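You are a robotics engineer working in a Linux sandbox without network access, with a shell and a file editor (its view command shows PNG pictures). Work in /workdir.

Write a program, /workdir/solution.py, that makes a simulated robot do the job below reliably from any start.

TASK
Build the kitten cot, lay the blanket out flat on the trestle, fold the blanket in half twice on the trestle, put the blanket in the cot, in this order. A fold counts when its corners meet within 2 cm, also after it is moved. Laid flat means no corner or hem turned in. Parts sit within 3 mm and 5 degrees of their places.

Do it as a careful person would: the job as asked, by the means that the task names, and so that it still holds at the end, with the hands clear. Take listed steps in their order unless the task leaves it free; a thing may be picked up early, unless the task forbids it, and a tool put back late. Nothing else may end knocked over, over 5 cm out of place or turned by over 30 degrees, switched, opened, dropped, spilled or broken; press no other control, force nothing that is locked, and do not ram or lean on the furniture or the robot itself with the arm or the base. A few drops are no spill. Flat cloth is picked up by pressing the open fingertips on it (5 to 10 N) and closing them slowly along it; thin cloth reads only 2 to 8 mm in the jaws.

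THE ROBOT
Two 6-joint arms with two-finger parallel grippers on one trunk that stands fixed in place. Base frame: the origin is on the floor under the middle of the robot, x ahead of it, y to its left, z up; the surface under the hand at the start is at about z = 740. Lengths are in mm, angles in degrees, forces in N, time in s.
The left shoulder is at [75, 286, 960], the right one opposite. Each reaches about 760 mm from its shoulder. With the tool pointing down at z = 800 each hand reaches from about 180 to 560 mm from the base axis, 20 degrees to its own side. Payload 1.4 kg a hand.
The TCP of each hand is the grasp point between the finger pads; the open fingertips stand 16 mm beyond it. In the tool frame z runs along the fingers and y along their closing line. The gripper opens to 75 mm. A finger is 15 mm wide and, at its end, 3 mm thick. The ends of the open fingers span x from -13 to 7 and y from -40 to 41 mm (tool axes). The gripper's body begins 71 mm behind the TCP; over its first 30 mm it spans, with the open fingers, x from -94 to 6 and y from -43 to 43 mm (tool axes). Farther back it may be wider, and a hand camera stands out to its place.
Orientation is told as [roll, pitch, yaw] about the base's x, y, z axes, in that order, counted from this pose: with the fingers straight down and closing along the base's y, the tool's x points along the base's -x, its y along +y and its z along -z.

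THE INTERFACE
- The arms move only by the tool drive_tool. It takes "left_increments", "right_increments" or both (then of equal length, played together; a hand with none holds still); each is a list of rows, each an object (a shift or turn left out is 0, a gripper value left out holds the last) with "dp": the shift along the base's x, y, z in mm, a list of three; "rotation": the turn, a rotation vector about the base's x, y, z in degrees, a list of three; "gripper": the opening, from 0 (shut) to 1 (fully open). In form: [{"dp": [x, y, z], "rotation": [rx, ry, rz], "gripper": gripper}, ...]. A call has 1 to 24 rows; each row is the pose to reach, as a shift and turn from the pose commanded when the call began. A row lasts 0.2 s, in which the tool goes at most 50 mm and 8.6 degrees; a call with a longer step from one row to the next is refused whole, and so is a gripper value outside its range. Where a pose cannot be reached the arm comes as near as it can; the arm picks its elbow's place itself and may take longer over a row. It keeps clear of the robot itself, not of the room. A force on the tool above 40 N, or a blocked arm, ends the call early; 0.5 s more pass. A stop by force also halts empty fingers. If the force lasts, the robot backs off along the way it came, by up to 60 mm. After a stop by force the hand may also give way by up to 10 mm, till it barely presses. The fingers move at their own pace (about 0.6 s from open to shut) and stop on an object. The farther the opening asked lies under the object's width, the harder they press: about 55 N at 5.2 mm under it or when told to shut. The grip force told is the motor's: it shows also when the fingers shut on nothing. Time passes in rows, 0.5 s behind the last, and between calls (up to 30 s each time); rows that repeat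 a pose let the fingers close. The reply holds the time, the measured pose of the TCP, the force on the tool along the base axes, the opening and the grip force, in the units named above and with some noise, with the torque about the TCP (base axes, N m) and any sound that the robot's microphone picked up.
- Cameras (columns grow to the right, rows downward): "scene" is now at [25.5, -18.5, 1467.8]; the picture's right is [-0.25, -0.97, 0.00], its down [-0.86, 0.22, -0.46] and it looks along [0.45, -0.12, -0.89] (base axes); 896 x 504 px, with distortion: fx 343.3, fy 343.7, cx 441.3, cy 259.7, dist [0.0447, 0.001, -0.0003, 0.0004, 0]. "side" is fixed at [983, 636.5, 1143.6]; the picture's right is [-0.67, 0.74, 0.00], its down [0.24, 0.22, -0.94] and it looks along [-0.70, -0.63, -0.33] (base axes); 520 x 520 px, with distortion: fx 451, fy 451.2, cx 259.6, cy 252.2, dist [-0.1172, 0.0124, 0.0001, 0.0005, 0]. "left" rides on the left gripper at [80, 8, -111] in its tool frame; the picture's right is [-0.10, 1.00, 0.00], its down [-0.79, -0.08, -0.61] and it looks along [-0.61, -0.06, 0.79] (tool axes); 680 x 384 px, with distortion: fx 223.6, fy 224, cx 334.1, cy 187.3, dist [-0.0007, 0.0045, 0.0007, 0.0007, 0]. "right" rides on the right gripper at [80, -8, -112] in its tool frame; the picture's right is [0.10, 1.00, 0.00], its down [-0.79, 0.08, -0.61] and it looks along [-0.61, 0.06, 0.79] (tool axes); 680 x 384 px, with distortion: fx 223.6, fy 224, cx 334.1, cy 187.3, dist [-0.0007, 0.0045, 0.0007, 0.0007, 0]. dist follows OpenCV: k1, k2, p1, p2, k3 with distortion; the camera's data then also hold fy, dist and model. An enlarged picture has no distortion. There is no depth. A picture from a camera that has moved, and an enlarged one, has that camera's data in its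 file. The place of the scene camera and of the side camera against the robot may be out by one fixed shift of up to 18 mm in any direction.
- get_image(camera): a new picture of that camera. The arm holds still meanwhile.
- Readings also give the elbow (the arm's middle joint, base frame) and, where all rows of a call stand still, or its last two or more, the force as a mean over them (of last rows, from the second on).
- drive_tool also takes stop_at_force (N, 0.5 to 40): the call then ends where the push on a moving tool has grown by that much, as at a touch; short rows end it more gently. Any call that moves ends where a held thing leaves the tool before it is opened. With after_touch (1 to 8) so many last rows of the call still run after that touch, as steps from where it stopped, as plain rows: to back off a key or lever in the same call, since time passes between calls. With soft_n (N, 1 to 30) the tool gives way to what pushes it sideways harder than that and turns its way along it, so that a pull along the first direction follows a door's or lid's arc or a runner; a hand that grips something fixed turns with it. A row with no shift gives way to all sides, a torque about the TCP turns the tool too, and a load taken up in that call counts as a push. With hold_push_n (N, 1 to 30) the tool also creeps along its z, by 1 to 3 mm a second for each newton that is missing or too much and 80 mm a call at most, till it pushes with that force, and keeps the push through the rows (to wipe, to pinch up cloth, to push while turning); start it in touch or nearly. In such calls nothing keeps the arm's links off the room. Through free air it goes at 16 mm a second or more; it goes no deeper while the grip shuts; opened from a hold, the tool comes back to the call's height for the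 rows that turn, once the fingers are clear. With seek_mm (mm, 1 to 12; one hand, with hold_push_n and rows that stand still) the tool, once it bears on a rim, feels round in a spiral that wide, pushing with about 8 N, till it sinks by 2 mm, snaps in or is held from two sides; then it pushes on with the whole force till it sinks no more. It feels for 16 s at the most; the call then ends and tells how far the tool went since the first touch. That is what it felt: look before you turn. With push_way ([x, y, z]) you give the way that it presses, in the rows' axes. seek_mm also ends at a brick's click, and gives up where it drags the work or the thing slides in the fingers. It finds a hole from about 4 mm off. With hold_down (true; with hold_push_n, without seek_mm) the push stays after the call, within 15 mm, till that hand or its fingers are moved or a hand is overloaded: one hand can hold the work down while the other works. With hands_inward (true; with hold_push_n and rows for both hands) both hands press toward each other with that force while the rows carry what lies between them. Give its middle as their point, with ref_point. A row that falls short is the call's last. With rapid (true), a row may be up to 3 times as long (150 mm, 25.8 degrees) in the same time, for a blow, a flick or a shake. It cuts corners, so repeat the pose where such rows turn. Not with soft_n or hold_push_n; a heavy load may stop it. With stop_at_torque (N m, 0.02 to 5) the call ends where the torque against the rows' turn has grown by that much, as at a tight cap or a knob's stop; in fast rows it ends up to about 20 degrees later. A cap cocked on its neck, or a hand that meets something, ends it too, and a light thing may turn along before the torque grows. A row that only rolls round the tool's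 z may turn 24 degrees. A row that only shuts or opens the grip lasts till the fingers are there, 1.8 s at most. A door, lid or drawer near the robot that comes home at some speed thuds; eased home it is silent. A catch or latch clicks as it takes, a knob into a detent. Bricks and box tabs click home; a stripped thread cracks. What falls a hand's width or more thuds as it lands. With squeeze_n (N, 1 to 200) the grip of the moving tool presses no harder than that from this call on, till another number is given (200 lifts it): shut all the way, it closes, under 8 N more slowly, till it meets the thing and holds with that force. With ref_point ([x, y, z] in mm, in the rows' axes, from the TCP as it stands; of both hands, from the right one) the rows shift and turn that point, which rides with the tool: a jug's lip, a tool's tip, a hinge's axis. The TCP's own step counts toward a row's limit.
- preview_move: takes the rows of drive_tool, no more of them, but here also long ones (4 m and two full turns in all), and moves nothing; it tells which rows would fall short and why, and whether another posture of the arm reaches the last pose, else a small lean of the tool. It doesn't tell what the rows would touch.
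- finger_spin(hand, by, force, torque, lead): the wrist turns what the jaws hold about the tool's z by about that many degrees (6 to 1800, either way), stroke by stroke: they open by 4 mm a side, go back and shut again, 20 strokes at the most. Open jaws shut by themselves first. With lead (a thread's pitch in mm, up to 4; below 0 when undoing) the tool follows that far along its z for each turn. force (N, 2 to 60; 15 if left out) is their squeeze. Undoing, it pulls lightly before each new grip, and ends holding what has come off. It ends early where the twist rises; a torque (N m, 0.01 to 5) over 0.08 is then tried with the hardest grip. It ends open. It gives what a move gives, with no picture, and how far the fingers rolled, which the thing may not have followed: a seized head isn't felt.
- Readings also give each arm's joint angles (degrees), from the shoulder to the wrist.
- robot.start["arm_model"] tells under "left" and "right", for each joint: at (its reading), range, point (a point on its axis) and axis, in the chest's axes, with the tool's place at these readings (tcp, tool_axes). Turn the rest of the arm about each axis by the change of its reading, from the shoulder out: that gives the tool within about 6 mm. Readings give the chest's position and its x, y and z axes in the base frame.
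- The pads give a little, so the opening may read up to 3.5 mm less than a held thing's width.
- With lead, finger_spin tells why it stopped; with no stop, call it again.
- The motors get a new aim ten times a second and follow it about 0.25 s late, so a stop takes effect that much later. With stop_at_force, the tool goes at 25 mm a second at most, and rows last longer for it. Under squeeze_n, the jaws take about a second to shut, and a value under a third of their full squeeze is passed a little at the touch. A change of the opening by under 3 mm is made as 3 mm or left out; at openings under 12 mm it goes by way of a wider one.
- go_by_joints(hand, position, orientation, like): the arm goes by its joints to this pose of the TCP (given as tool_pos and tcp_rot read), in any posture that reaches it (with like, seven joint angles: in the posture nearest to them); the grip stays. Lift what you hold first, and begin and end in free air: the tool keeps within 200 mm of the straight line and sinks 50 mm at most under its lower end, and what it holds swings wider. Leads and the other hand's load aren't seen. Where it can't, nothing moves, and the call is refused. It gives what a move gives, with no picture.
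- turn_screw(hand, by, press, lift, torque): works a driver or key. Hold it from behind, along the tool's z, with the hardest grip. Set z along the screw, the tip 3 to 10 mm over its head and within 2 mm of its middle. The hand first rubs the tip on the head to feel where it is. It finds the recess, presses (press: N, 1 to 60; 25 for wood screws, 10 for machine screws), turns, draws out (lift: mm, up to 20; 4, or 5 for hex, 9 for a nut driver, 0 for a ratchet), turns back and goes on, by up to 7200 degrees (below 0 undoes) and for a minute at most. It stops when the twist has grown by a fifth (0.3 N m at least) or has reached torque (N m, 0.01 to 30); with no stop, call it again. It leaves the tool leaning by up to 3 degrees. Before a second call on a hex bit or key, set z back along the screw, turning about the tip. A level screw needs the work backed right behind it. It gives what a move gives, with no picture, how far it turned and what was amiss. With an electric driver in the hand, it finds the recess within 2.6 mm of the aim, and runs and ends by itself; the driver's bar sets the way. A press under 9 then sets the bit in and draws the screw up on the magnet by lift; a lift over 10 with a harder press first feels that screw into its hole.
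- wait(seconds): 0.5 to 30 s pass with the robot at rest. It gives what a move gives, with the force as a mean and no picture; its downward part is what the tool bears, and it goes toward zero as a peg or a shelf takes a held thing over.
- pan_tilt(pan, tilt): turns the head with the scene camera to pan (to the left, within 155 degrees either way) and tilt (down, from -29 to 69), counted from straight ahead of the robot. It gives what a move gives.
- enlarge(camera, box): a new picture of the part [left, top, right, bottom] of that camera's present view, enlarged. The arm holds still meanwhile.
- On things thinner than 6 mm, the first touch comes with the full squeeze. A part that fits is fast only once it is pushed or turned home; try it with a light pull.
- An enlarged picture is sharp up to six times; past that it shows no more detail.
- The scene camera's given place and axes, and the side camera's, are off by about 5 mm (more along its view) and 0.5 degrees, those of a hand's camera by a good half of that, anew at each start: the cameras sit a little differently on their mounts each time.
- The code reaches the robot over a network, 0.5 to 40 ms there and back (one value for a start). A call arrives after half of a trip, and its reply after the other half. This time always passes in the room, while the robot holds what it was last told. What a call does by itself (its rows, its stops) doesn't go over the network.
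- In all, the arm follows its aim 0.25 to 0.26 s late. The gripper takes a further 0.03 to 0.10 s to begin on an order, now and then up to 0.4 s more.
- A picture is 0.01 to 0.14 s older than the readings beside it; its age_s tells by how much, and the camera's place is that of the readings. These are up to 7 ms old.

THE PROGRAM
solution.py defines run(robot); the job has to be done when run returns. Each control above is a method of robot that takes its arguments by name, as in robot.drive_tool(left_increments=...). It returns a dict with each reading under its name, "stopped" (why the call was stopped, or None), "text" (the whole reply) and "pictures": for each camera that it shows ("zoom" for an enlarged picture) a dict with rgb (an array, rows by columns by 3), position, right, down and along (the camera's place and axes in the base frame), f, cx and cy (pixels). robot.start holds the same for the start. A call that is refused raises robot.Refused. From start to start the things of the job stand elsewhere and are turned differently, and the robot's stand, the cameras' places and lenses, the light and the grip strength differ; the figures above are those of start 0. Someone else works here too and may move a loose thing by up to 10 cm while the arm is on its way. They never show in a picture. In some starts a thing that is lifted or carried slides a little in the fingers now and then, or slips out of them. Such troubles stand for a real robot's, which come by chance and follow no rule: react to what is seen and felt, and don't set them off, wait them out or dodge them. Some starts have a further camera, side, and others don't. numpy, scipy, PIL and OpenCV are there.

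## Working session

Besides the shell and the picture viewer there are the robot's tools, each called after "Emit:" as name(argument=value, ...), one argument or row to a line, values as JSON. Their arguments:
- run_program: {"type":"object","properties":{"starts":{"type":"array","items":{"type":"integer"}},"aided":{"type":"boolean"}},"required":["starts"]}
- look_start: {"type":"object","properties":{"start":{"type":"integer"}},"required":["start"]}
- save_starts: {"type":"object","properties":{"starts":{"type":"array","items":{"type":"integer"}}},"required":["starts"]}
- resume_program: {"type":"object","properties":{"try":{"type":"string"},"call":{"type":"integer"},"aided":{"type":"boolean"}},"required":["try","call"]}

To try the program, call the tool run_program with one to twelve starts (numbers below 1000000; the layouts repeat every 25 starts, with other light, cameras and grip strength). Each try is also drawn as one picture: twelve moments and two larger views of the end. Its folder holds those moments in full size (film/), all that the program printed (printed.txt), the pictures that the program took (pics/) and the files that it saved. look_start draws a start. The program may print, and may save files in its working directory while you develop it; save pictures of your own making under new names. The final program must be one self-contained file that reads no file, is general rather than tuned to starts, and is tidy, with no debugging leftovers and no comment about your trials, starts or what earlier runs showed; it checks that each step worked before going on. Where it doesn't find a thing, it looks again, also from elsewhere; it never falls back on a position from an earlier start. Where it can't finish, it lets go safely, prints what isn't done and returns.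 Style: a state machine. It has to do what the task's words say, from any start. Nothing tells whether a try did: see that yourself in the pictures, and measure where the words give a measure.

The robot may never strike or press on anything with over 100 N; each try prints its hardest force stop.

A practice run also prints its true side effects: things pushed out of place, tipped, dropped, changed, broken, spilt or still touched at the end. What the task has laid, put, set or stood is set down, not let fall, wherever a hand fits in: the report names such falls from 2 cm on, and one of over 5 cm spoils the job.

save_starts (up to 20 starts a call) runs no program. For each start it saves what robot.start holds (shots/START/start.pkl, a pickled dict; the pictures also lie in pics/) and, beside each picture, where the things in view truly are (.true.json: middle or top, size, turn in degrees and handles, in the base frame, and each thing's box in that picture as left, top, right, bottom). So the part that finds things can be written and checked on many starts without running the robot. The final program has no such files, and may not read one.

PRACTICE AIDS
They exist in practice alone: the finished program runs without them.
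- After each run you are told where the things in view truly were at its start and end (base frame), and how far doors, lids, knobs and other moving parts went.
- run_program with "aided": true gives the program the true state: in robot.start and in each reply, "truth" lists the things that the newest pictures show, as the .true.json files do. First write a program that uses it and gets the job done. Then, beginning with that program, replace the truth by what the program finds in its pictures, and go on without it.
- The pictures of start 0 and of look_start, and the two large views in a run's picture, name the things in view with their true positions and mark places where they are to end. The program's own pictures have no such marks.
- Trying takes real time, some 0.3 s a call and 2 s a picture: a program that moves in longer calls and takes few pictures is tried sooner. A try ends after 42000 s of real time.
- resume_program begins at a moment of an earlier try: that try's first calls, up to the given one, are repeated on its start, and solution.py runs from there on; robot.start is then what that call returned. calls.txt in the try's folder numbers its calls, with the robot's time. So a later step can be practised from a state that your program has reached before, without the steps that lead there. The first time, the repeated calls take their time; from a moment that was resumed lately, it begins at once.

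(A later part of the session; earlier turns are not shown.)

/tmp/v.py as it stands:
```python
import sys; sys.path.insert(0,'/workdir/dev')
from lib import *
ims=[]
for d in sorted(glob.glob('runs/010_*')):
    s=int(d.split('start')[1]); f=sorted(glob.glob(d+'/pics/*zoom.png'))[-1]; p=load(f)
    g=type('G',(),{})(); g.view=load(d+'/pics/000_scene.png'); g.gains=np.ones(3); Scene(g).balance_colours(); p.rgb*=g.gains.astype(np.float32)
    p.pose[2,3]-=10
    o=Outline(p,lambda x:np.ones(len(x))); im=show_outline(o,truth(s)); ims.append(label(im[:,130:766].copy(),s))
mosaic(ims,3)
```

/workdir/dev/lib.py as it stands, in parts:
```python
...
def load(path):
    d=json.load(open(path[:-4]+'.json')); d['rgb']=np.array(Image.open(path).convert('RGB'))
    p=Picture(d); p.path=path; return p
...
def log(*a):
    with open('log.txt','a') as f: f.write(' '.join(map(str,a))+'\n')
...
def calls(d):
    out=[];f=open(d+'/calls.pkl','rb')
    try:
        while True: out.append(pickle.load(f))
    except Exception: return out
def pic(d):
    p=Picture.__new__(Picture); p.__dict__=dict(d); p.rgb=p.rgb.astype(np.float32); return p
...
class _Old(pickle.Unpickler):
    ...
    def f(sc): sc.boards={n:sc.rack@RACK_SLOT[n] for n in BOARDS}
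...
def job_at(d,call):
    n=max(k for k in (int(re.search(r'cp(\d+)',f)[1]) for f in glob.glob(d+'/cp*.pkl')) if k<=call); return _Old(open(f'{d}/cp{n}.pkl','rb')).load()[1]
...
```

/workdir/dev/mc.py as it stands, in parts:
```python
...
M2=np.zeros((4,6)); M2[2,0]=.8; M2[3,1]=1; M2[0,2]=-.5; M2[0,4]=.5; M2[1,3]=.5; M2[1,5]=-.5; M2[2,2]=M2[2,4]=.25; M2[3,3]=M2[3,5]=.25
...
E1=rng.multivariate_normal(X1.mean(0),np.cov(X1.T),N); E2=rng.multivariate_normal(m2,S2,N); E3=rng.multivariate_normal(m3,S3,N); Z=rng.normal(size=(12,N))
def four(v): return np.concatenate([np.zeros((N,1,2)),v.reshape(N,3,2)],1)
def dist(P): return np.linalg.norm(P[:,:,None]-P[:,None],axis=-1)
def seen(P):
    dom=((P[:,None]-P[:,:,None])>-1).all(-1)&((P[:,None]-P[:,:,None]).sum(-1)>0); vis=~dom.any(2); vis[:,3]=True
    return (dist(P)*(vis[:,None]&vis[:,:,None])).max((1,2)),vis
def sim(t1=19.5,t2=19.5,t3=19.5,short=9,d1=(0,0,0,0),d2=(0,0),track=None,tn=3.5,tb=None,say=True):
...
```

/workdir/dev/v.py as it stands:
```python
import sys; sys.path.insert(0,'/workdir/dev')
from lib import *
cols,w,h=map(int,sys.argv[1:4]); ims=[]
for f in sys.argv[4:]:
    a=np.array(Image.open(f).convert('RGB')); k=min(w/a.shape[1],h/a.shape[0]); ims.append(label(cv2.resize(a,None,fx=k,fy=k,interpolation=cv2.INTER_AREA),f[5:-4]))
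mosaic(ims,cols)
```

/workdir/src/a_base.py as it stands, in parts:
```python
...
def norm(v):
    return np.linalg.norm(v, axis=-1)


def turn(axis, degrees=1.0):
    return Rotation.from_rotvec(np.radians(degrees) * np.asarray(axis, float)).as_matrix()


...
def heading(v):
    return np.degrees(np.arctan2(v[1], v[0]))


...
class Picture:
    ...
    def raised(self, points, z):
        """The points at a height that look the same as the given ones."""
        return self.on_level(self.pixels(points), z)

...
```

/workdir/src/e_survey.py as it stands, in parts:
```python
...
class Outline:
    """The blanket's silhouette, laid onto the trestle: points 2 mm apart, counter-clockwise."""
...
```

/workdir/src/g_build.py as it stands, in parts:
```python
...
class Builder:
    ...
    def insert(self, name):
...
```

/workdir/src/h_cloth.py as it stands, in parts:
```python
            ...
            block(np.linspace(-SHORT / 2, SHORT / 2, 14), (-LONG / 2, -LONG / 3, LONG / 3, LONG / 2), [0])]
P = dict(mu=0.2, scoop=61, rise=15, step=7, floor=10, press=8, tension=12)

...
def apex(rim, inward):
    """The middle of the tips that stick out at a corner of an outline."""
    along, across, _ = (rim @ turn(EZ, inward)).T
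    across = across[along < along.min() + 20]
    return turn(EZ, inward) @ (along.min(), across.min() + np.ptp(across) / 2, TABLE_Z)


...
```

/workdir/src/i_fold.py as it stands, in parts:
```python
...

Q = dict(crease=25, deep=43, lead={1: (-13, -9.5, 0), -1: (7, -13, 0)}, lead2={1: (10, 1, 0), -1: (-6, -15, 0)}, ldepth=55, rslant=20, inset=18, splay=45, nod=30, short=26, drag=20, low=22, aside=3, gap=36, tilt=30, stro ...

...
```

```bash
cd /workdir && sed -i 's/scoop=61/scoop=57/' src/h_cloth.py && sed -i 's/lead={1: (-13, -9.5, 0), -1: (7, -13, 0)}/lead={1: (-13, -8, 0), -1: (7, -10, 0)}/' src/i_fold.py && grep -n "^BODY\|^ARM_BASE\|^COT_RIM\|^RACK " -A1 src/*.py | cut -c1-250; python3 - <<'EOF'
import json,glob
for s in (3,6,8):
    T=json.load(open(glob.glob(f'/workdir/shots/{s}/pics/*scene.true.json')[0]))
    T=T if isinstance(T,list) else T.get('things',T)
    print(s,[(t['name'],t.get('middle',t.get('top')),t.get('turn'),t.get('size')) for t in T] if isinstance(T,list) else T)
EOF
rm -f /tmp/m.png; python3 dev/v.py 2 896 504 shots/3/pics/*scene.png shots/6/pics/*scene.png shots/8/pics/*scene.png $(ls shots/{3,6,8,28,31,33}/pics/*side.png 2>/dev/null | head -1)
```

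```text
src/a_base.py:86:ARM_BASE = {hand: np.array([60.0, 300.0 * SIDE[hand], 960.0]) for hand in HANDS}
src/a_base.py-87-SHOULDER, UPPER_ARM, FOREARM, WRIST = 20.0, 264.0, np.hypot(245.0, 60.0), 74.0
--
src/b_shapes.py:27:COT_RIM = np.r_[block((-149, 149), np.linspace(-188, 188, 9), [20]), block(np.linspace(-149, 149, 7), (-188, 188), [20])]
src/b_shapes.py-28-BOARDS = {
--
src/b_shapes.py:35:RACK = block((-80, 80), (-47, 47), (0, 26))
src/b_shapes.py-36-EMPTY_RACK = [block((-80, 80), (-47, 47), (0, 6))] + [block((-75, 75), (y - 4, y + 4), (6, 26)) for y in (-35, -15, 15, 35)]
--
src/c_room.py:27:BODY = [block((-100, 175), (-415, 415), (822, 912)), block((-90, 0), (-45, 45), (0, 1600)), block((-90, 80), (-80, 100), (1430, 1600))]
src/c_room.py-28-TABLE_TOP = Boxes([(np.eye(4), block((-2000, 2000), (-2000, 2000), (0, TABLE_Z)))])
3 [('headboard', None, None, [268.0, 9.0, 149.0]), ('footboard', None, None, [268.0, 9.0, 70.0]), ('blanket', None, None, None), ('trestle', [481.0, 410.0, 740.0], None, [1380.0, 740.0]), ('cot', [675.0, 11.0, 768.0], None, [266.0, 328.0]), ('board rack', None, None, [160.0, 94.0, 26.0])]
6 [('headboard', None, None, [268.0, 9.0, 149.0]), ('footboard', None, None, [268.0, 9.0, 70.0]), ('blanket', None, None, None), ('trestle', [516.0, 375.0, 740.0], None, [1380.0, 740.0]), ('cot', [711.0, -25.0, 768.0], None, [266.0, 328.0]), ('board rack', None, None, [160.0, 94.0, 26.0])]
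8 [('headboard', None, None, [268.0, 9.0, 149.0]), ('footboard', None, None, [268.0, 9.0, 70.0]), ('blanket', None, None, None), ('trestle', [516.0, 375.0, 740.0], None, [1380.0, 740.0]), ('cot', [711.0, -25.0, 768.0], None, [266.0, 328.0]), ('board rack', None, None, [160.0, 94.0, 26.0])]
```

View /tmp/m.png

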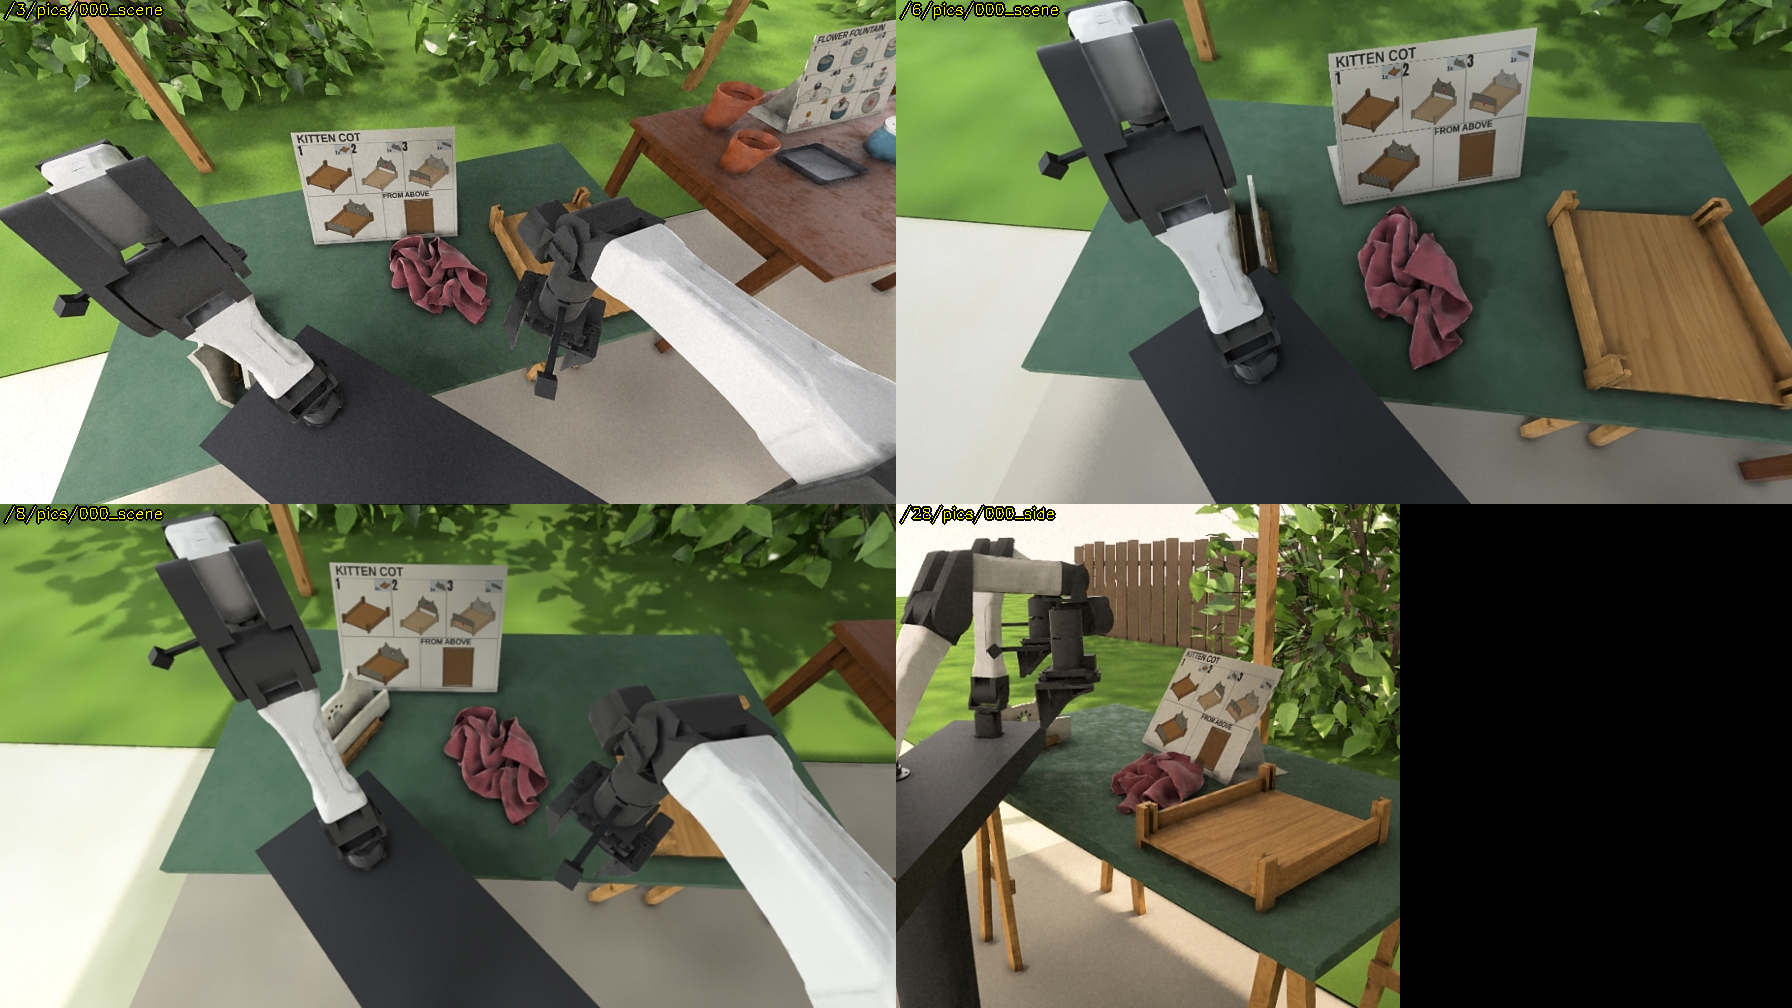

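```bash
cd /workdir && for s in 310 311; do grep -B4 -A2 "TROUBLE.*measured one" runs/131_start$s/log.txt | cut -c1-260; done; grep -h -B3 "TROUBLE" runs/131_start317/log.txt | cut -c1-200 | head -24; python3 - <<'EOF'
import sys,glob; sys.path.insert(0,'dev')
from lib import *
import collections
cnt=collections.Counter()
for d in sorted(glob.glob('runs/131_start*')):
    for c in calls(d):
        r=c[3]
        if isinstance(r,dict) and r.get('stopped'): cnt[r['stopped'][:60]]+=1; print(d[-3:],c[0],r['stopped'][:150])
EOF
```

```text
   # 242 drive_tool 430.3 ['stopped in row 13 (right hand): the held thing left the tool; the commanded pose is now the measured one']
[243 t=431.0 r=1050] stand left True (np.float64(7.181225522151482), np.float64(1.601973621946186)) 
[244 t=431.7 r=1052] stand right True (np.float64(0.5099019513593053), np.float64(0.100000000000008)) 
Could not lay the blanket out flat: stopped in row 13 (right hand): the held thing left the tool; the commanded pose is now the measured one.
TROUBLE stopped in row 13 (right hand): the held thing left the tool; the commanded pose is now the measured one [('spread', 167), ('spread', 390), ('lay_out', 377), ('lay', 218), ('move', 169), ('play', 129), ('_send', 154)]
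checkpoint 249
[249 t=445.8 r=1094] STATE INSPECT 
   # 902 drive_tool 1900.9 ['stopped in row 6 (right hand): the held thing left the tool; the commanded pose is now the measured one']
[903 t=1901.7 r=5935] stand left True (np.float64(0.37416573867743363), np.float64(0.10000000000000168)) 
[904 t=1902.4 r=5936] stand right True (np.float64(0.9273618495496126), np.float64(0.0)) 
Could not lay the blanket out flat: stopped in row 6 (right hand): the held thing left the tool; the commanded pose is now the measured one.
TROUBLE stopped in row 6 (right hand): the held thing left the tool; the commanded pose is now the measured one [('spread', 167), ('spread', 390), ('take_by_the_tail', 330), ('trail', 302), ('move', 169), ('play', 129), ('_send', 154)]
checkpoint 906
[906 t=1905.7 r=5938] STATE INSPECT 
[285 t=523.0 r=1331] pinched [('l', 6.7, array([ 1,  8, 27])), ('r', 0.0, array([  3, -10,  26]))] 
[289 t=526.5 r=1346] blanket 0.90 TRUE [[461, 307, 743], [619, 126, 870], [662, -242, 743], [283, -168, 759]] 0.79 d033_blanket.jpg
Could not lay the blanket out flat: the blanket is out of reach.
TROUBLE the blanket is out of reach [('spread', 167), ('spread', 389), ('grab', 283), ('pinch', 150), ('plan', 115)]
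--
[474 t=948.8 r=2799] pressed [(array([ 0.6, -0.3,  4.7]), array([-0., -0., -1.]))] 
[476 t=952.6 r=2817] pinched [('l', 0.0, array([ 9,  5, 42]))] 
Could not lay the blanket out flat: the fingers got no hold of the blanket.
TROUBLE the fingers got no hold of the blanket [('spread', 167), ('spread', 390), ('lay_out', 381), ('trade', 367), ('grab', 285)]
--
[498 t=987.4 r=2890] pressed [(array([-0.2, -1.4,  4.5]), array([ 0. , -0.1, -1. ]))] 
[500 t=991.0 r=2903] pinched [('l', 0.0, array([12,  7, 43]))] 
Could not lay the blanket out flat: the fingers got no hold of the blanket.
TROUBLE the fingers got no hold of the blanket [('spread', 167), ('spread', 390), ('take_by_the_tail', 327), ('grab', 285)]
--
[723 t=1541.7 r=5080] pressed [(array([-1.7,  0.1,  0.5]), array([ 0.2,  0.5, -0.9]))] 
[725 t=1545.6 r=5101] pinched [('r', 2.7, array([ 9, -5, 36]))] 
Could not lay the blanket out flat: no long edge of the blanket was found.
TROUBLE no long edge of the blanket was found [('spread', 167), ('spread', 390), ('lay_out', 383)]
305 348 stopped in row 7 (right hand): the held thing left the tool; the commanded pose is now the measured one
305 781 stopped in row 6 (right hand): the held thing left the tool; the commanded pose is now the measured one
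310 242 stopped in row 13 (right hand): the held thing left the tool; the commanded pose is now the measured one
310 548 stopped in row 5 (right hand): the held thing left the tool; the commanded pose is now the measured one
311 796 stopped in row 6 (right hand): the held thing left the tool; the commanded pose is now the measured one
311 902 stopped in row 6 (right hand): the held thing left the tool; the commanded pose is now the measured one
317 283 stopped in row 6 (right hand): the held thing left the tool; the commanded pose is now the measured one
317 781 stopped in row 6 (right hand): the held thing left the tool; the commanded pose is now the measured one
323 222 stopped in row 7 (right hand): the held thing left the tool; the commanded pose is now the measured one
```

```bash
cd /workdir && cat > dev/mc2.py <<'EOF'
import mc; from mc import *
rows=[]
for d in sorted(glob.glob('/workdir/runs/1[23][0-9]_start*')):
    if int(d.split('/')[-1][:3])<123: continue
    f2=gap=None
    for l in open(d+'/log.txt'):
        v=[eval(x) for x in re.findall(r'\[-?\d+, -?\d+, -?\d+\]',l)]
        if l.startswith('FOLD2') and len(v)>=3: f2=np.array(v[:3]); gap=None
        m=re.search(r"pinched \[\('r', (\S+), array\(\[[^)]*\)\)\]",l)
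        if m and f2 is not None: gap=float(m[1])
        if l.startswith('FOLDCOT') and f2 is not None and len(v)>=3 and gap:
            D=(np.array(v[:3])-f2)[:,:2].ravel()
            if abs(D).max()<40 and abs(f2[:,:2]).max()<45: rows.append(np.r_[gap,D,f2[:,:2].ravel()])
            f2=None
R=np.array(rows)
if __name__=='__main__':
  for name,m in (('all',R[:,0]>0),('thin',R[:,0]<9.75),('thick',R[:,0]>9.75)):
    print(name,m.sum(),R[m,1:7].mean(0),R[m,1:7].std(0)); mc.E3=R[m,1:7][rng.integers(m.sum(),size=N)]
    d1=(-1.5,0,-3,0)
    sim(d1=d1); sim(19,18.5,18.5,d1=d1); sim(19,19,17.5,d1=d1); sim(19,19,18.5,d1=d1,track=22); sim(19,19,18.5,d1=d1,track=19); sim(19,19,18.5,d1=d1,d2=(-2,0));  sim(19,19,18.5,d1=(-1.5,0,-6,0)); sim(19,19,18.5,5,d1=d1)
EOF
cd dev; python3 mc2.py; cd ..; grep -h "stage" runs/12[68]_start*/log.txt | head -4 | cut -c1-330
```

```text
all 52 [  3.88  -8.21   6.4  -11.12   2.85  -0.92] [4.5  6.69 7.41 8.55 5.64 7.17]
(19.5, 19.5, 19.5, 9, (-1.5, 0, -3, 0), (0, 0), None, None): p1 0.65 p2 0.41 p3 0.49 p 0.131 T 2014 late 0.011 | false>20 0.34 >22 0.17 >25 0.09 pairs 0.22 | by stage [0.04 0.   0.1  0.26]
(19, 18.5, 18.5, 9, (-1.5, 0, -3, 0), (0, 0), None, None): p1 0.62 p2 0.35 p3 0.46 p 0.100 T 2542 late 0.029 | false>20 0.28 >22 0.16 >25 0.08 pairs 0.18 | by stage [0.03 0.   0.08 0.23]
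(19, 19, 17.5, 9, (-1.5, 0, -3, 0), (0, 0), None, None): p1 0.62 p2 0.38 p3 0.40 p 0.093 T 2760 late 0.038 | false>20 0.28 >22 0.16 >25 0.08 pairs 0.18 | by stage [0.03 0.   0.08 0.21]
(19, 19, 18.5, 9, (-1.5, 0, -3, 0), (0, 0), 22, None): p1 0.62 p2 0.34 p3 0.47 p 0.098 T 2595 late 0.031 | false>20 0.26 >22 0.14 >25 0.07 pairs 0.17 | by stage [0.03 0.   0.06 0.21]
(19, 19, 18.5, 9, (-1.5, 0, -3, 0), (0, 0), 19, None): p1 0.62 p2 0.29 p3 0.49 p 0.088 T 2832 late 0.042 | false>20 0.25 >22 0.13 >25 0.06 pairs 0.16 | by stage [0.03 0.   0.05 0.2 ]
(19, 19, 18.5, 9, (-1.5, 0, -3, 0), (-2, 0), None, None): p1 0.62 p2 0.37 p3 0.44 p 0.101 T 2543 late 0.029 | false>20 0.28 >22 0.15 >25 0.07 pairs 0.18 | by stage [0.03 0.   0.07 0.21]
(19, 19, 18.5, 9, (-1.5, 0, -6, 0), (0, 0), None, None): p1 0.61 p2 0.38 p3 0.46 p 0.109 T 2361 late 0.022 | false>20 0.28 >22 0.15 >25 0.08 pairs 0.19 | by stage [0.03 0.   0.08 0.21]
(19, 19, 18.5, 5, (-1.5, 0, -3, 0), (0, 0), None, None): p1 0.69 p2 0.36 p3 0.44 p 0.111 T 2378 late 0.023 | false>20 0.29 >22 0.16 >25 0.08 pairs 0.19 | by stage [0.03 0.   0.09 0.23]
thin 29 [ 3.41 -6.48  4.72 -9.24  2.69  0.9 ] [3.62 7.2  6.03 9.01 5.06 7.92]
(19.5, 19.5, 19.5, 9, (-1.5, 0, -3, 0), (0, 0), None, None): p1 0.65 p2 0.41 p3 0.55 p 0.147 T 1798 late 0.007 | false>20 0.34 >22 0.18 >25 0.09 pairs 0.23 | by stage [0.04 0.   0.1  0.26]
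(19, 18.5, 18.5, 9, (-1.5, 0, -3, 0), (0, 0), None, None): p1 0.62 p2 0.35 p3 0.52 p 0.113 T 2262 late 0.019 | false>20 0.29 >22 0.17 >25 0.09 pairs 0.19 | by stage [0.03 0.   0.08 0.24]
(19, 19, 17.5, 9, (-1.5, 0, -3, 0), (0, 0), None, None): p1 0.62 p2 0.38 p3 0.45 p 0.106 T 2429 late 0.025 | false>20 0.29 >22 0.17 >25 0.09 pairs 0.19 | by stage [0.03 0.   0.09 0.22]
(19, 19, 18.5, 9, (-1.5, 0, -3, 0), (0, 0), 22, None): p1 0.62 p2 0.34 p3 0.53 p 0.109 T 2321 late 0.021 | false>20 0.27 >22 0.15 >25 0.07 pairs 0.18 | by stage [0.03 0.   0.06 0.21]
(19, 19, 18.5, 9, (-1.5, 0, -3, 0), (0, 0), 19, None): p1 0.62 p2 0.29 p3 0.55 p 0.098 T 2547 late 0.029 | false>20 0.25 >22 0.14 >25 0.07 pairs 0.17 | by stage [0.03 0.   0.04 0.2 ]
(19, 19, 18.5, 9, (-1.5, 0, -3, 0), (-2, 0), None, None): p1 0.62 p2 0.37 p3 0.50 p 0.114 T 2245 late 0.018 | false>20 0.29 >22 0.16 >25 0.08 pairs 0.19 | by stage [0.03 0.   0.08 0.23]
(19, 19, 18.5, 9, (-1.5, 0, -6, 0), (0, 0), None, None): p1 0.61 p2 0.38 p3 0.52 p 0.123 T 2097 late 0.014 | false>20 0.28 >22 0.16 >25 0.09 pairs 0.20 | by stage [0.03 0.   0.08 0.22]
(19, 19, 18.5, 5, (-1.5, 0, -3, 0), (0, 0), None, None): p1 0.69 p2 0.36 p3 0.50 p 0.125 T 2109 late 0.014 | false>20 0.30 >22 0.17 >25 0.09 pairs 0.20 | by stage [0.03 0.   0.09 0.24]
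thick 23 [  4.48 -10.39   8.52 -13.48   3.04  -3.22] [5.36 5.21 8.39 7.26 6.3  5.27]
(19.5, 19.5, 19.5, 9, (-1.5, 0, -3, 0), (0, 0), None, None): p1 0.65 p2 0.41 p3 0.42 p 0.112 T 2354 late 0.022 | false>20 0.32 >22 0.16 >25 0.07 pairs 0.20 | by stage [0.04 0.   0.1  0.24]
(19, 18.5, 18.5, 9, (-1.5, 0, -3, 0), (0, 0), None, None): p1 0.62 p2 0.35 p3 0.39 p 0.085 T 3013 late 0.050 | false>20 0.26 >22 0.14 >25 0.07 pairs 0.16 | by stage [0.03 0.   0.07 0.2 ]
(19, 19, 17.5, 9, (-1.5, 0, -3, 0), (0, 0), None, None): p1 0.62 p2 0.38 p3 0.33 p 0.077 T 3351 late 0.068 | false>20 0.25 >22 0.14 >25 0.07 pairs 0.15 | by stage [0.03 0.   0.08 0.19]
(19, 19, 18.5, 9, (-1.5, 0, -3, 0), (0, 0), 22, None): p1 0.62 p2 0.34 p3 0.40 p 0.083 T 3061 late 0.053 | false>20 0.24 >22 0.12 >25 0.05 pairs 0.15 | by stage [0.03 0.   0.06 0.19]
(19, 19, 18.5, 9, (-1.5, 0, -3, 0), (0, 0), 19, None): p1 0.62 p2 0.29 p3 0.42 p 0.075 T 3311 late 0.066 | false>20 0.23 >22 0.11 >25 0.05 pairs 0.14 | by stage [0.03 0.   0.04 0.18]
(19, 19, 18.5, 9, (-1.5, 0, -3, 0), (-2, 0), None, None): p1 0.62 p2 0.37 p3 0.37 p 0.085 T 3022 late 0.051 | false>20 0.25 >22 0.13 >25 0.06 pairs 0.15 | by stage [0.03 0.   0.07 0.19]
(19, 19, 18.5, 9, (-1.5, 0, -6, 0), (0, 0), None, None): p1 0.61 p2 0.38 p3 0.39 p 0.092 T 2799 late 0.040 | false>20 0.25 >22 0.13 >25 0.06 pairs 0.16 | by stage [0.03 0.   0.07 0.19]
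(19, 19, 18.5, 5, (-1.5, 0, -3, 0), (0, 0), None, None): p1 0.69 p2 0.36 p3 0.37 p 0.093 T 2834 late 0.042 | false>20 0.27 >22 0.14 >25 0.07 pairs 0.16 | by stage [0.03 0.   0.08 0.2 ]
[287 t=494.1 r=1188] stage l tip [-26, -17, 16] off [-1, 1, -1] z [-0.3 -0.6 -0.7] C [[4, 11, 3], [-28, -25, 19]] r tip [-24, 20, 15] off [-1, 2, -2] z [ 0.   0.3 -1. ] C [[-5, 13, 3], [-33, 14, 18]] d037_stage.jpg
[317 t=545.1 r=1394] stage l tip [-29, -24, 26] off [0, -1, 2] z [ 0.5 -0.1 -0.9] C [[-7, -3, 3], [2, -11, 16], [-36, -25, 26], [-46, -21, 32]] r tip [-28, 67, 28] off [-1, 1, 2] z [-0.3  0.3 -0.9] C [] d043_stage.jpg
[498 t=897.3 r=2744] stage l tip [-36, -24, 17] off [3, -1, 0] z [-0.4 -0.5 -0.8] C [[4, 7, 3], [-33, -39, 19]] r tip [-30, 26, 17] off [-1, 3, 0] z [ 0.   0.3 -1. ] C [[-5, 14, 3], [-40, 19, 33]] d070_stage.jpg
[527 t=948.9 r=2926] stage l tip [-27, -20, 24] off [2, -2, 1] z [ 0.3 -0.  -1. ] C [[-15, -7, 3], [-7, -4, 15], [-32, -28, 31], [-45, -17, 42]] r tip [-31, 58, 25] off [-2, 2, 2] z [-0.7  0.4 -0.6] C [] d076_stage.jpg
```

```bash
cd /workdir/dev && cat > mc3.py <<'EOF'
import mc; from mc2 import *
import collections
w=np.where(R[:,0]<9.75,2.,1.); E3=R[rng.choice(len(R),N,p=w/w.sum()),1:7]+1.5*rng.normal(size=(N,6))
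def run(d1=(-1.5,0,-3,0),d2=(1,1),t1=19,t2=19,t3=18.5,short=8,tB=19,track=None,top=None,bt=None,why=False):
    a=E1+d1; f=a@M2+E2+np.r_[0,0,d2,d2]; g=f+E3; F,G=four(f),four(g); nr=lambda v:np.linalg.norm(v,axis=-1)
    A,B=nr(a[:,:2]),nr(a[:,2:]); mA=A+1.5*Z[0]; mB=B*(a[:,2:].min(1)<-1)+1.5*Z[1]
    p1=(mA>short)&(mA<t1)&(mB<tB)
    if bt: p1&=nr(a[:,2:]+3*Z[6:8].T-bt[1:])<bt[0]
    s2,v=seen(F); p2=p1&(s2+2*Z[2]<t2)
    if track: p2&=(nr(F+3.5*Z[4:6].T[:,None]-F[:,1:2]/2-track[1:])*v).max(1)<track[0]
    s3,v3=seen(G); p3=p2&(s3+1.7*Z[3]<t3)
    if top: p3&=(G[:,:3,1].max(1)-G[:,3,1]+1.5*Z[8]>top)
    worst=np.max([A,B,dist(F).max((1,2)),dist(G).max((1,2))],0)
    T=(190+52*p1.mean()+150*p2.mean())/p3.mean(); fa=(worst[p3]>20).mean()
    if why:
        bad=p3&(dist(G).max((1,2))>22); k=dist(G)[bad].reshape(-1,16).argmax(1); nm=['c1','c0','c3','c2']
        for kk,n in collections.Counter(k).most_common():
            m=np.flatnonzero(bad)[k==kk]; print(nm[kk//4],nm[kk%4],round(n/p3.sum(),3),'vis',v3[m].mean(0),'B',a[m,2:].mean(0),'F',f[m].mean(0),'G',g[m].mean(0))
    return f'p {p1.mean():.2f} {p2[p1].mean():.2f} {p3[p2].mean():.2f} T {T:.0f} false {fa:.3f} {(worst[p3]>22).mean():.3f} {(worst[p3]>25).mean():.3f} loss {0.6*fa+np.exp(-11000/T)+T*1.2e-5:.3f}'
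if __name__=='__main__':
  print(run(why=True))
  for k in [dict(tB=12),dict(tB=8),dict(tB=5),dict(bt=(12,0,4)),dict(bt=(9,0,4)),dict(bt=(12,2,6)),dict(track=(20,0,0)),dict(track=(17,0,0)),dict(track=(14,0,0)),dict(track=(20,-3,-3)),dict(track=(17,0,-3)),dict(track=(18,-3,-6)),dict(top=-8),dict(top=-4),dict(top=-1),dict(d2=(1,-2)),dict(d2=(1,-5)),dict(d2=(-2,-2)),dict(d1=(-1.5,0,-3,3)),dict(d1=(-1.5,3,-3,0)),dict(tB=10,top=-6,track=(17,0,-3),d2=(0,-1))]: print(k,run(**k))
EOF
python3 mc3.py
```

```text
c1 c3 0.099 vis [0.18 0.24 0.81 1.  ] B [3.8 3.5] F [ 3.58  4.54 11.59  6.79  3.55  0.19] G [ 8.21 -1.13 19.39 -0.1   9.89  3.18]
c0 c3 0.029 vis [0.17 0.41 0.58 1.  ] B [2.09 2.65] F [ 1.2   3.06  5.57  6.91 -1.63 -0.38] G [ 0.84 -2.24  8.9  -4.18  4.62  2.53]
c0 c2 0.02 vis [0.11 0.01 0.69 1.  ] B [ 2.79 -4.13] F [ 1.86 -3.62  5.27  6.42 -2.44  3.86] G [  3.44 -11.05  13.36   3.03   7.08  11.14]
c1 c2 0.014 vis [0.01 0.13 0.48 1.  ] B [3.56 6.11] F [3.31 7.34 5.54 9.57 3.24 4.55] G [ 5.99  3.41 15.37  8.29 14.81 13.91]
c1 c0 0.012 vis [0.62 0.18 0.83 1.  ] B [ 4.47 -3.4 ] F [ 3.32 -3.05  4.55  6.69 -0.94 -0.77] G [  9.46 -15.6   11.67  -5.28   3.01  -3.6 ]
c3 c2 0.006 vis [0.47 0.49 0.08 1.  ] B [2.84 0.93] F [ 1.95  1.63  1.7   3.45 -3.95  4.86] G [  2.    -2.67   1.03 -17.49  -2.46   5.36]
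p 0.64 0.39 0.47 T 2252 false 0.333 0.204 0.108 loss 0.234
{'tB': 12} p 0.60 0.39 0.47 T 2325 false 0.327 0.200 0.105 loss 0.233
{'tB': 8} p 0.52 0.39 0.48 T 2527 false 0.321 0.194 0.102 loss 0.236
{'tB': 5} p 0.45 0.39 0.49 T 2790 false 0.321 0.193 0.100 loss 0.245
{'bt': (12, 0, 4)} p 0.52 0.39 0.48 T 2548 false 0.308 0.187 0.098 loss 0.229
{'bt': (9, 0, 4)} p 0.39 0.40 0.48 T 3142 false 0.293 0.176 0.092 loss 0.244
{'bt': (12, 2, 6)} p 0.52 0.39 0.48 T 2544 false 0.312 0.188 0.098 loss 0.231
{'track': (20, 0, 0)} p 0.64 0.35 0.48 T 2387 false 0.302 0.176 0.090 loss 0.220
{'track': (17, 0, 0)} p 0.64 0.30 0.50 T 2639 false 0.278 0.160 0.080 loss 0.214
{'track': (14, 0, 0)} p 0.64 0.22 0.53 T 3333 false 0.251 0.141 0.070 loss 0.227
{'track': (20, -3, -3)} p 0.64 0.32 0.49 T 2570 false 0.275 0.155 0.077 loss 0.210
{'track': (17, 0, -3)} p 0.64 0.28 0.49 T 2808 false 0.264 0.150 0.075 loss 0.212
{'track': (18, -3, -6)} p 0.64 0.24 0.49 T 3203 false 0.243 0.134 0.067 loss 0.217
{'top': -8} p 0.64 0.39 0.45 T 2353 false 0.322 0.193 0.100 loss 0.231
{'top': -4} p 0.64 0.39 0.40 T 2588 false 0.314 0.185 0.094 loss 0.234
{'top': -1} p 0.64 0.39 0.35 T 3019 false 0.307 0.178 0.090 loss 0.247
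{'d2': (1, -2)} p 0.64 0.35 0.43 T 2623 false 0.296 0.171 0.094 loss 0.224
{'d2': (1, -5)} p 0.64 0.30 0.40 T 3292 false 0.285 0.155 0.085 loss 0.246
{'d2': (-2, -2)} p 0.64 0.34 0.43 T 2730 false 0.281 0.155 0.082 loss 0.219
{'d1': (-1.5, 0, -3, 3)} p 0.64 0.37 0.48 T 2285 false 0.339 0.207 0.108 loss 0.239
{'d1': (-1.5, 3, -3, 0)} p 0.65 0.35 0.48 T 2374 false 0.334 0.201 0.107 loss 0.239
{'tB': 10, 'top': -6, 'track': (17, 0, -3), 'd2': (0, -1)} p 0.57 0.29 0.45 T 3329 false 0.232 0.126 0.064 loss 0.216
```

```bash
cd /workdir && ls runs/131_start307 | sed 's/[0-9]\+/N/g' | sort | uniq -c; sed -n 70,88p dev/lib.py | cut -c1-260; grep -n "^def job_at" -A6 dev/lib.py | cut -c1-220; sed -n '/^class Outline/,/^class Scene/p' src/e_survey.py | head -32; sed -n '/def find_blanket/,/def [a-eg-z]/p' src/e_survey.py
```

```text
      1 calls.pkl
      1 calls.txt
     79 cpN.pkl
     84 dN_blanket.jpg
     22 dN_board.jpg
     21 dN_layers.jpg
      1 dN_taken.jpg
      1 film
      1 film.png
      1 log.txt
     84 oN.pkl
      1 pics
      1 printed.txt
     21 qN.pkl
      1 solution.py
      1 src.txt
      1 start.pkl
     15 zN.pkl
        pk=lambda p: {**p.__dict__,'rgb':u8(p)}
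        pickle.dump(([pk(p) for p in keep[0]],*keep[1:],dict(s.T)),open(f'k{s.n:03d}.pkl','wb'))
    if board and s.T:
        if pose is None: s.get_image(camera='scene')
        if board in s.T:
            o=s.T[board]; c=s.T['kitten cot'] if 'kitten cot' in s.T else s.T['cot']; C=frame(turn(EZ,c['yaw']),at_height(c.get('centre',c.get('top')),740)); mid=(0,0,o['size'][2]/2)
            t=apply(inverse(C),o['centre'])
            if pose is None: a+=('TRUE',t-apply(SEATS[board],mid),wrap(o['yaw']-c['yaw']),o['tilt'])
            else: a+=('ERR',apply(pose,mid)-t,wrap(heading(pose[:3,0])-o['yaw']+c['yaw']))
    if corners:
        p,W,K=corners; im=np.ascontiguousarray(np.clip(255*(sample(p.rgb,p.pixels(W))/255)**0.55,0,255).astype(np.uint8)); B=np.array([W[0,1]-W[0,0],W[1,0]-W[0,0]])*9
        for q in K: cv2.drawMarker(im,tuple(int(v) for v in B@(q-W[0,0])),(0,0,0),cv2.MARKER_TILTED_CROSS,8,2)
        C=np.array(s.T['blanket']['own_corners'],float) if s.T else np.zeros((0,3)); C=C[norm((C-W[150,150])[:,:2])<110]
        for q in C: cv2.circle(im,tuple(int(v) for v in B@(p.raised(q[None],W[0,0,2])[0]-W[0,0])),3,(255,255,0),1)
        tr=norm((C[:,None]-C)[...,:2]).max() if len(C) else 0; a+=('TRUE',tr,len(C),'slant',(p.eye-W[150,150])[:2]/(p.eye-W[0,0])[2]); img=label(im,f'{start_no()}/{s.n} {norm(K[:,None]-K).max():.0f}/{tr:.0f}')
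        pickle.dump(({**p.__dict__,'rgb':u8(p)},W[::245,::245],C),open(f'q{s.n:04d}.pkl','wb'))
    if outline is not None:
        img=show_outline(outline,s.T); pickle.dump((s.n,outline.points,s.T.get('blanket')),open(f'o{s.n:03d}.pkl','wb'))
    if stage:
291:def job_at(d,call):
292-    n=max(k for k in (int(re.search(r'cp(\d+)',f)[1]) for f in glob.glob(d+'/cp*.pkl')) if k<=call); return _Old(open(f'{d}/cp{n}.pkl','rb')).load()[1]
293-class Still:
294-    """hands out recorded pictures"""
295-    def __init__(s,S,zoom=None,scene=None): s.S,s.z,s.s=S,zoom,scene
296-    def _p(s,n):
297-        f=s.S[n][0]; d=json.load(open(f[:-4]+'.json')); d['rgb']=np.array(Image.open(f).convert('RGB')); return d
class Outline:
    """The blanket's silhouette, laid onto the trestle: points 2 mm apart, counter-clockwise."""

    def __init__(self, picture, on_table, needed=True, level=TABLE_Z + 4):
        self.picture, self.points = picture, np.zeros((0, 3))
        mask = opened(colour_masks(picture)["cloth"], 3).view(np.uint8)
        mask = cv2.morphologyEx(mask, cv2.MORPH_CLOSE, np.ones((3, 3), np.uint8))
        rims = [picture.on_level(rim[:, 0], level) for rim in
                cv2.findContours(mask, cv2.RETR_EXTERNAL, cv2.CHAIN_APPROX_NONE)[0] if len(rim) > 60]
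        rims = [rim for rim in rims if on_table(rim).mean() > 0.5 and abs(enclosed(rim)) > 8000]
        if rims:
            rim = max(rims, key=lambda rim: abs(enclosed(rim)))
            rim = ndimage.gaussian_filter1d(rim if enclosed(rim) > 0 else rim[::-1], 1.5, axis=0, mode="wrap")
            rim = np.r_[rim, rim[:1]]
            run = np.r_[0, np.cumsum(norm(np.diff(rim, axis=0)))]
            self.points = np.stack([np.interp(np.arange(0, run[-1] - 1, 2.0), run, c) for c in rim.T], 1)
            self.area = enclosed(self.points)
            self.outward = np.cross(unit(np.roll(self.points, -3, 0) - np.roll(self.points, 3, 0)), EZ)
        elif needed:
            raise Unseen("the blanket is not in sight")

    def tips(self):
        """The points where the outline sticks out, the most corner-like first."""
        points, tips = self.points, []
        bend = turning(points, 12)
        for index in np.flatnonzero((bend == ndimage.maximum_filter1d(bend, 21, mode="wrap")) & (bend > 35)):
            near = (index + np.arange(-4, 5)) % len(points)
            tips.append(Tip(points, near[np.argmax(turning(points, 4)[near])]))
        return sorted(tips, key=lambda tip: -tip.score)

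    def follow(self, old, part, guess):
        """The slide, near a guess, that lays a part of an older outline onto this one where it borders on the trestle."""
    def find_blanket(self):
        """The blanket's outline, from a close-up of where it was or else from a search of the trestle."""
        rig = self.rig
        for search in (self.heap is None, True):
            if search:
                around = Outline(rig.look(), self.on_table).points
            else:
                around = apply(self.heap[0], self.heap[1] * (1, 1, 0))
            picture = rig.close_up(around, 14)
            outline = Outline(picture, self.on_table, search)
            if len(outline.points) and picture.shows(picture.pixels(outline.points), 3).all():
                break
        self.expect_blanket(outline.points)
        return outline

    def expect_blanket(self, points):
```

```bash
cd /workdir && sed -n 297,312p dev/lib.py | cut -c1-250; grep -A12 "STATE FOLD_TWICE" runs/131_start307/log.txt | head -14 | cut -c1-170; ls runs/131_start307/pics | head -5; sed -n '/def follow/,/def hem/p' src/e_survey.py
```

```text
        f=s.S[n][0]; d=json.load(open(f[:-4]+'.json')); d['rgb']=np.array(Image.open(f).convert('RGB')); return d
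    def enlarge(s,**k): return {'pictures':{'zoom':s._p(s.z)}}
    def get_image(s,**k): return {'pictures':{'scene':s._p(s.s)}}

def setq(k): [(P if a in P else Q).update({a:b}) for a,b in k.items()]
def mid(robot,run,call):
    d=f'/workdir/runs/{run}_start{start_no()}'; g,*o=_Old(open(f'{d}/cp{call}.pkl','rb')).load(); g.robot=robot; robot.t=g.reading['t']; robot.n=call; open('start.pkl','wb').write(open(d+'/start.pkl','rb').read())
    robot.start['pictures']={'scene':0,'left':0,'right':0,**pickle.load(open(d+'/start.pkl','rb'))['pictures']}; return o
def try_lay(robot,run,call,**k):
    f,tr=mid(robot,run,call); setq(k); f.lay_in(tr); c=f.cloth; fold_state(c,c.look(apply(f.scene.cot,COT_RIM)),'COT')
def try_all(robot,run,call,**k):
    j,st=again(robot,run,call); setq(k); c=j.cloth; j.tuck_in(); fold_state(c,c.look(apply(j.scene.cot,COT_RIM)),'COT')
def try_leave(robot,run,call,**k):
    f,fo=mid(robot,run,call); setq(k); f.leave(fo); c=f.cloth; fold_state(c,c.look(),str(fo.layers))
def stroke(f,tr,hand,pts,closing=0,opening=60,pace=.3,sway=0,nod=0):
    """pts: (run from the held edge, outward from the middle, up from the floor)"""
[320 t=609.2 r=1478] STATE FOLD_TWICE 
[320 t=609.2 r=1481] fold {'left': 1, 'right': -1} {'left': array([ 508.5, -295.6,  740. ]), 'right': array([ 322.4, -289.8,  740. ])} 
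[323 t=625.0 r=1496] pressed [(array([-0.7,  0.5, -2. ]), array([ 0.1, -0.3, -1. ])), (array([-1. , -0.9, -0.9]), array([ 0.4,  0.4, -0.8]))] 
[325 t=629.5 r=1515] pinched [('l', 3.5, array([-4,  0, 39])), ('r', 6.5, array([-11,   7,  35]))] 
[327 t=631.4 r=1523] blanket 0.18 TRUE [[518, 198, 763], [505, 211, 759], [514, -277, 743], [519, -284, 747]] 0.49 d041_blanket.jpg
[327 t=631.4 r=1523] follow [-0.9 21.3  0. ] 0.88 [ 67.8  88.6 162.7] 
[327 t=631.4 r=1523] flap left 30.49 tip [9, -31, 17] hem [21, 20, 20] 
[327 t=631.4 r=1523] follow [-0.9 21.3  0. ] 0.87 [ 68.8  88.5 165.5] 
[327 t=631.4 r=1523] flap right 28.87 tip [10, 25, 23] hem [None, None, None] 
[331 t=637.3 r=1549] blanket 0.40 TRUE [[524, 258, 984], [505, 255, 976], [511, -55, 743], [516, -61, 747]] 0.34 d042_blanket.jpg
[331 t=637.3 r=1549] follow [ -9.6 240.8   0. ] 3.53 [ 49.3  67.9 203.7] 
[331 t=637.3 r=1549] follow [ -9.6 240.8   0. ] 3.52 [ 50.1  67.9 207.3] 
[335 t=647.9 r=1595] eased [24.8 -1.1 -0.1] 
--
000_left.json
000_left.png
000_right.json
000_right.png
000_scene.json
    def follow(self, old, part, guess):
        """The slide, near a guess, that lays a part of an older outline onto this one where it borders on the trestle."""
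        bare = sample(colour_masks(self.picture)["green"].astype(np.float32), self.picture.pixels(self.points + 6 * self.outward)) > 0.5
        for reach in (60, 40, 25, 15, 8, 4, 3, 3):
            points, outward = apply(guess, old.points[part]), old.outward[part] @ guess[:3, :3].T
            offsets, middle = self.points - points[:, None], points.mean(0)
            faces = bare & (np.abs(np.cross(offsets, outward[:, None])[..., 2]) < 1.3) & (outward @ self.outward.T > 0.85)
            misses = np.where(faces, (offsets * outward[:, None]).sum(-1), 1e6)
            misses = misses[np.arange(len(points)), np.abs(misses).argmin(1)]
            slopes = np.c_[outward[:, :2], np.radians(np.cross(points - middle, outward)[:, 2])]
            weighted = slopes.T / (1 + (misses / reach) ** 2) ** 2
            x, y, angle = np.linalg.solve(weighted @ slopes + np.eye(3), weighted @ misses)
            guess = shift(middle + (x, y, 0)) @ frame(turn(EZ, angle)) @ shift(-middle) @ guess
        trace("follow", apply(guess, old.points[part].mean(0)) - old.points[part].mean(0), heading(guess[:3, 0]), np.linalg.eigvalsh(weighted @ slopes))
        if np.linalg.eigvalsh(weighted @ slopes)[0] < 4:
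            raise Unseen("too little of the blanket's hem is in sight")
        return guess

    def hem(self, corner, goal):
```

```bash
cd /workdir && cat > dev/tk.py <<'EOF'
import sys; sys.path.insert(0,'/workdir/dev')
from lib import *
rows=[]
for d in sorted(glob.glob(f'/workdir/runs/{sys.argv[1]}_start*')):
    t=open(d+'/log.txt').read(); Zs={int(f.split('z')[-1][:-4]):f for f in glob.glob(d+'/z*.pkl')}
    for m in re.finditer(r"\[(\d+) t[^\n]*STATE FOLD_TWICE(.*?)\[(\d+) t[^\n]*STATE CHECK_QUARTER",t,re.S):
        a,b=int(m[1]),int(m[3]); s=re.search(r"fold \{'left': (-?1).*?array\((\[.*?\]).*?array\((\[.*?\])",m[2]); end=np.array(eval(s[2] if s[1]=='1' else s[3]))
        C1=pickle.load(open(Zs[max(k for k in Zs if k<=a)],'rb'))[3]; tag,p,R,C=pickle.load(open(Zs[b],'rb'))
        T=[np.array(eval(x),float) for x in re.findall(r'blanket \S+ TRUE (\[\[.*?\]\])',m[2])]; i=np.argmin(norm(T[-1]-C[1])); aim=T[-2][i]
        est=end+aim-C1[1]; o=Outline(pic(p),lambda r:np.ones(len(r))); A=turn(EZ,heading(R[1]-R[2]))
        rim=(o.picture.raised(o.points,TABLE_Z+16)-R[1])@A; seen=R[1]+A@(*rim[norm(rim)<norm(rim).min()+30,:2].max(0),0)
        ap=apex(o.picture.raised(o.points,TABLE_Z+16),heading(R[1]-R[2])+225)
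        rows.append(np.r_[((seen-est)@A)[:2],((C-C[1])@A)[:,:2].max(0),((C[1]-aim)@A)[:2],((C[1]-est)@A)[:2],((ap-est)@A)[:2],norm((C-C[1])[:,:2]).max(),norm((C[:,None]-C)[...,:2]).max()]); print(d[-3:],b,rows[-1].round().astype(int))
X=np.array(rows); print('err',(X[:,:2]-X[:,2:4]).mean(0),(X[:,:2]-X[:,2:4]).std(0),'apex',(X[:,8:10]-X[:,2:4]).mean(0),(X[:,8:10]-X[:,2:4]).std(0),'late slide',X[:,4:6].mean(0),X[:,4:6].std(0),'c1-est',X[:,6:8].mean(0),X[:,6:8].std(0),'true sd',X[:,2:4].std(0))
EOF
python3 dev/tk.py 131
```

```text
Traceback (most recent call last):
  File "/workdir/dev/tk.py", line 10, in <module>
    est=end+aim-C1[1]; o=Outline(pic(p),lambda r:np.ones(len(r))); A=turn(EZ,heading(R[1]-R[2]))
                                 ~~~^^^
  File "/workdir/dev/lib.py", line 51, in pic
    p=Picture.__new__(Picture); p.__dict__=dict(d); p.rgb=p.rgb.astype(np.float32); return p
                                           ~~~~^^^
ValueError: dictionary update sequence element #0 has length 7; 2 is required
```

```bash
cd /workdir && sed -i 's/Outline(pic(p),/Outline(pic(p[0]),/' dev/tk.py && python3 dev/tk.py 131
```

```text
300 432 [25  2 11  2 14  3  5 10 22 -2 13 22]
300 615 [16 -1  8  4 12 -3  5  1 12 -5 16 24]
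300 708 [ 6  9  5  5  8  1 -2  9  2  1  8 14]
301 400 [20  2  8  3 12 -1  8 -3 16 -2  9  9]
302 280 [22 10 19  0 12  6  5  4 20  4 19 23]
302 516 [35  4 22  1 18  6 15  4 32  1 22 23]
302 787 [31  7 18  8 15  4 14 -2 29  3 20 38]
305 507 [ 23   0  12  29  12  -4   7 -25  21  -6  29  29]
305 598 [16 12 11  6  5  3  1  5 14  8 13 22]
307 340 [18  4  7  5  5  2  8  8 12 -8 19 25]
307 595 [22  1 11  7 13 -5 20 -2 15 -5 12 22]
307 689 [18  7 10  8 10  3 12  8 14  2 13 25]
307 780 [12  7  7 11  6 -1 10  5  9  3 21 31]
307 906 [23 15 13 19  7  0 11  8 19  7 24 24]
310 540 [  4   1   7  33   5  -3  -8 -27   2  -7  33  33]
310 716 [24  7 11  0 14  5  4  6 21  1 12 12]
310 895 [  7   4   1  15  10  -6   1 -10   3  -6  17  17]
311 342 [23  2  9  5 20  0 19 -4 21 -2 12 21]
311 464 [35  7 25 11 13 -1 16 -8 26 -2 26 26]
311 571 [31  3 18  5 13 -3 15 -2 27 -2 19 28]
311 714 [25  2 18  0  9 -3 13 -3 18 -5 18 18]
313 298 [23 16  3  2 24  6 20 10 17  9  4  7]
313 489 [13  8  0  1 16 -3 15  4  8  3  9 11]
313 813 [34  9 22  6 14  1  7  5 25  0 23 23]
313 976 [10  1  1  2 10 -7  6 -1  2 -8 14 15]
317 351 [33  8 34  5  5  9  6 14 22 -3 35 35]
317 425 [16 14  4  6 18 -7 17  2 10  1 21 27]
317 596 [25 10 18  5 13 -5 15  3 17  2 18 33]
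317 844 [11  4 15  0  6  2  4 11  7  1 16 16]
318 420 [30  2 22  1 12  1 10  1 22 -5 22 22]
318 562 [ 7 14  4 11  5 -1  2 -1  5  9 11 11]
323 303 [20  2 13  0 14  2  6  7 19 -3 17 21]
323 413 [21 -4 14  2 14 -2  7  1 17 -8 16 18]
323 610 [32  4 24  3 11  0  8  1 21 -6 24 24]
323 702 [30  6 25  3  8 -1  5  1 17 -5 25 25]
323 860 [18 -1  8  0 14 -4  9  2 14 -6 11 16]
324 389 [20  6 12  9 13  6  5  4 18  4 13 18]
err [ 8.3 -0.9] [5.  8.5] apex [ 3.4 -7.2] [5.8 8.9] late slide [11.6 -0. ] [4.5 3.9] c1-est [8.7 1.3] [6.2 8.3] true sd [7.8 7.3]
```

```bash
cd /workdir && cat > dev/tb.py <<'EOF'
import sys; sys.path.insert(0,'/workdir/dev')
from lib import *
rows=[]
for d in sorted(d for r in sys.argv[1:] for d in glob.glob(f'/workdir/runs/{r}_start*')):
    for f in sorted(glob.glob(d+'/z*.pkl')):
        tag,p,R,C=pickle.load(open(f,'rb')); n=int(f.split('z')[-1][:-4])
        if tag!='1': continue
        j=job_at(d,n); o=Outline(pic(p[0]),lambda r:np.ones(len(r))); A=turn(EZ,heading(R[1]-R[2]))
        rim=(o.picture.raised(o.points,TABLE_Z+6)-R[1])@A; seen=R[1]+A@(*rim[norm(rim)<norm(rim).min()+30,:2].max(0)-(12,8),0)
        rows.append(np.r_[((seen-j.folder.covered)@A)[:2],((C[0]-C[1])@A)[:2]]); print(d[-3:],rows[-1].round().astype(int),end=' ')
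X=np.array(rows); E=X[:,:2]-np.maximum(X[:,2:],0); print('\n',np.median(E,0),E.std(0),1.48*np.median(abs(E-np.median(E,0)),0))
EOF
python3 dev/tb.py 128 131
```

```text
Traceback (most recent call last):
  File "/workdir/dev/tb.py", line 10, in <module>
    rows.append(np.r_[((seen-j.folder.covered)@A)[:2],((C[0]-C[1])@A)[:2]]); print(d[-3:],rows[-1].round().astype(int),end=' ')
                        ~~~~^~~~~~~~~~~~~~~~~
TypeError: unsupported operand type(s) for -: 'float' and 'NoneType'
```

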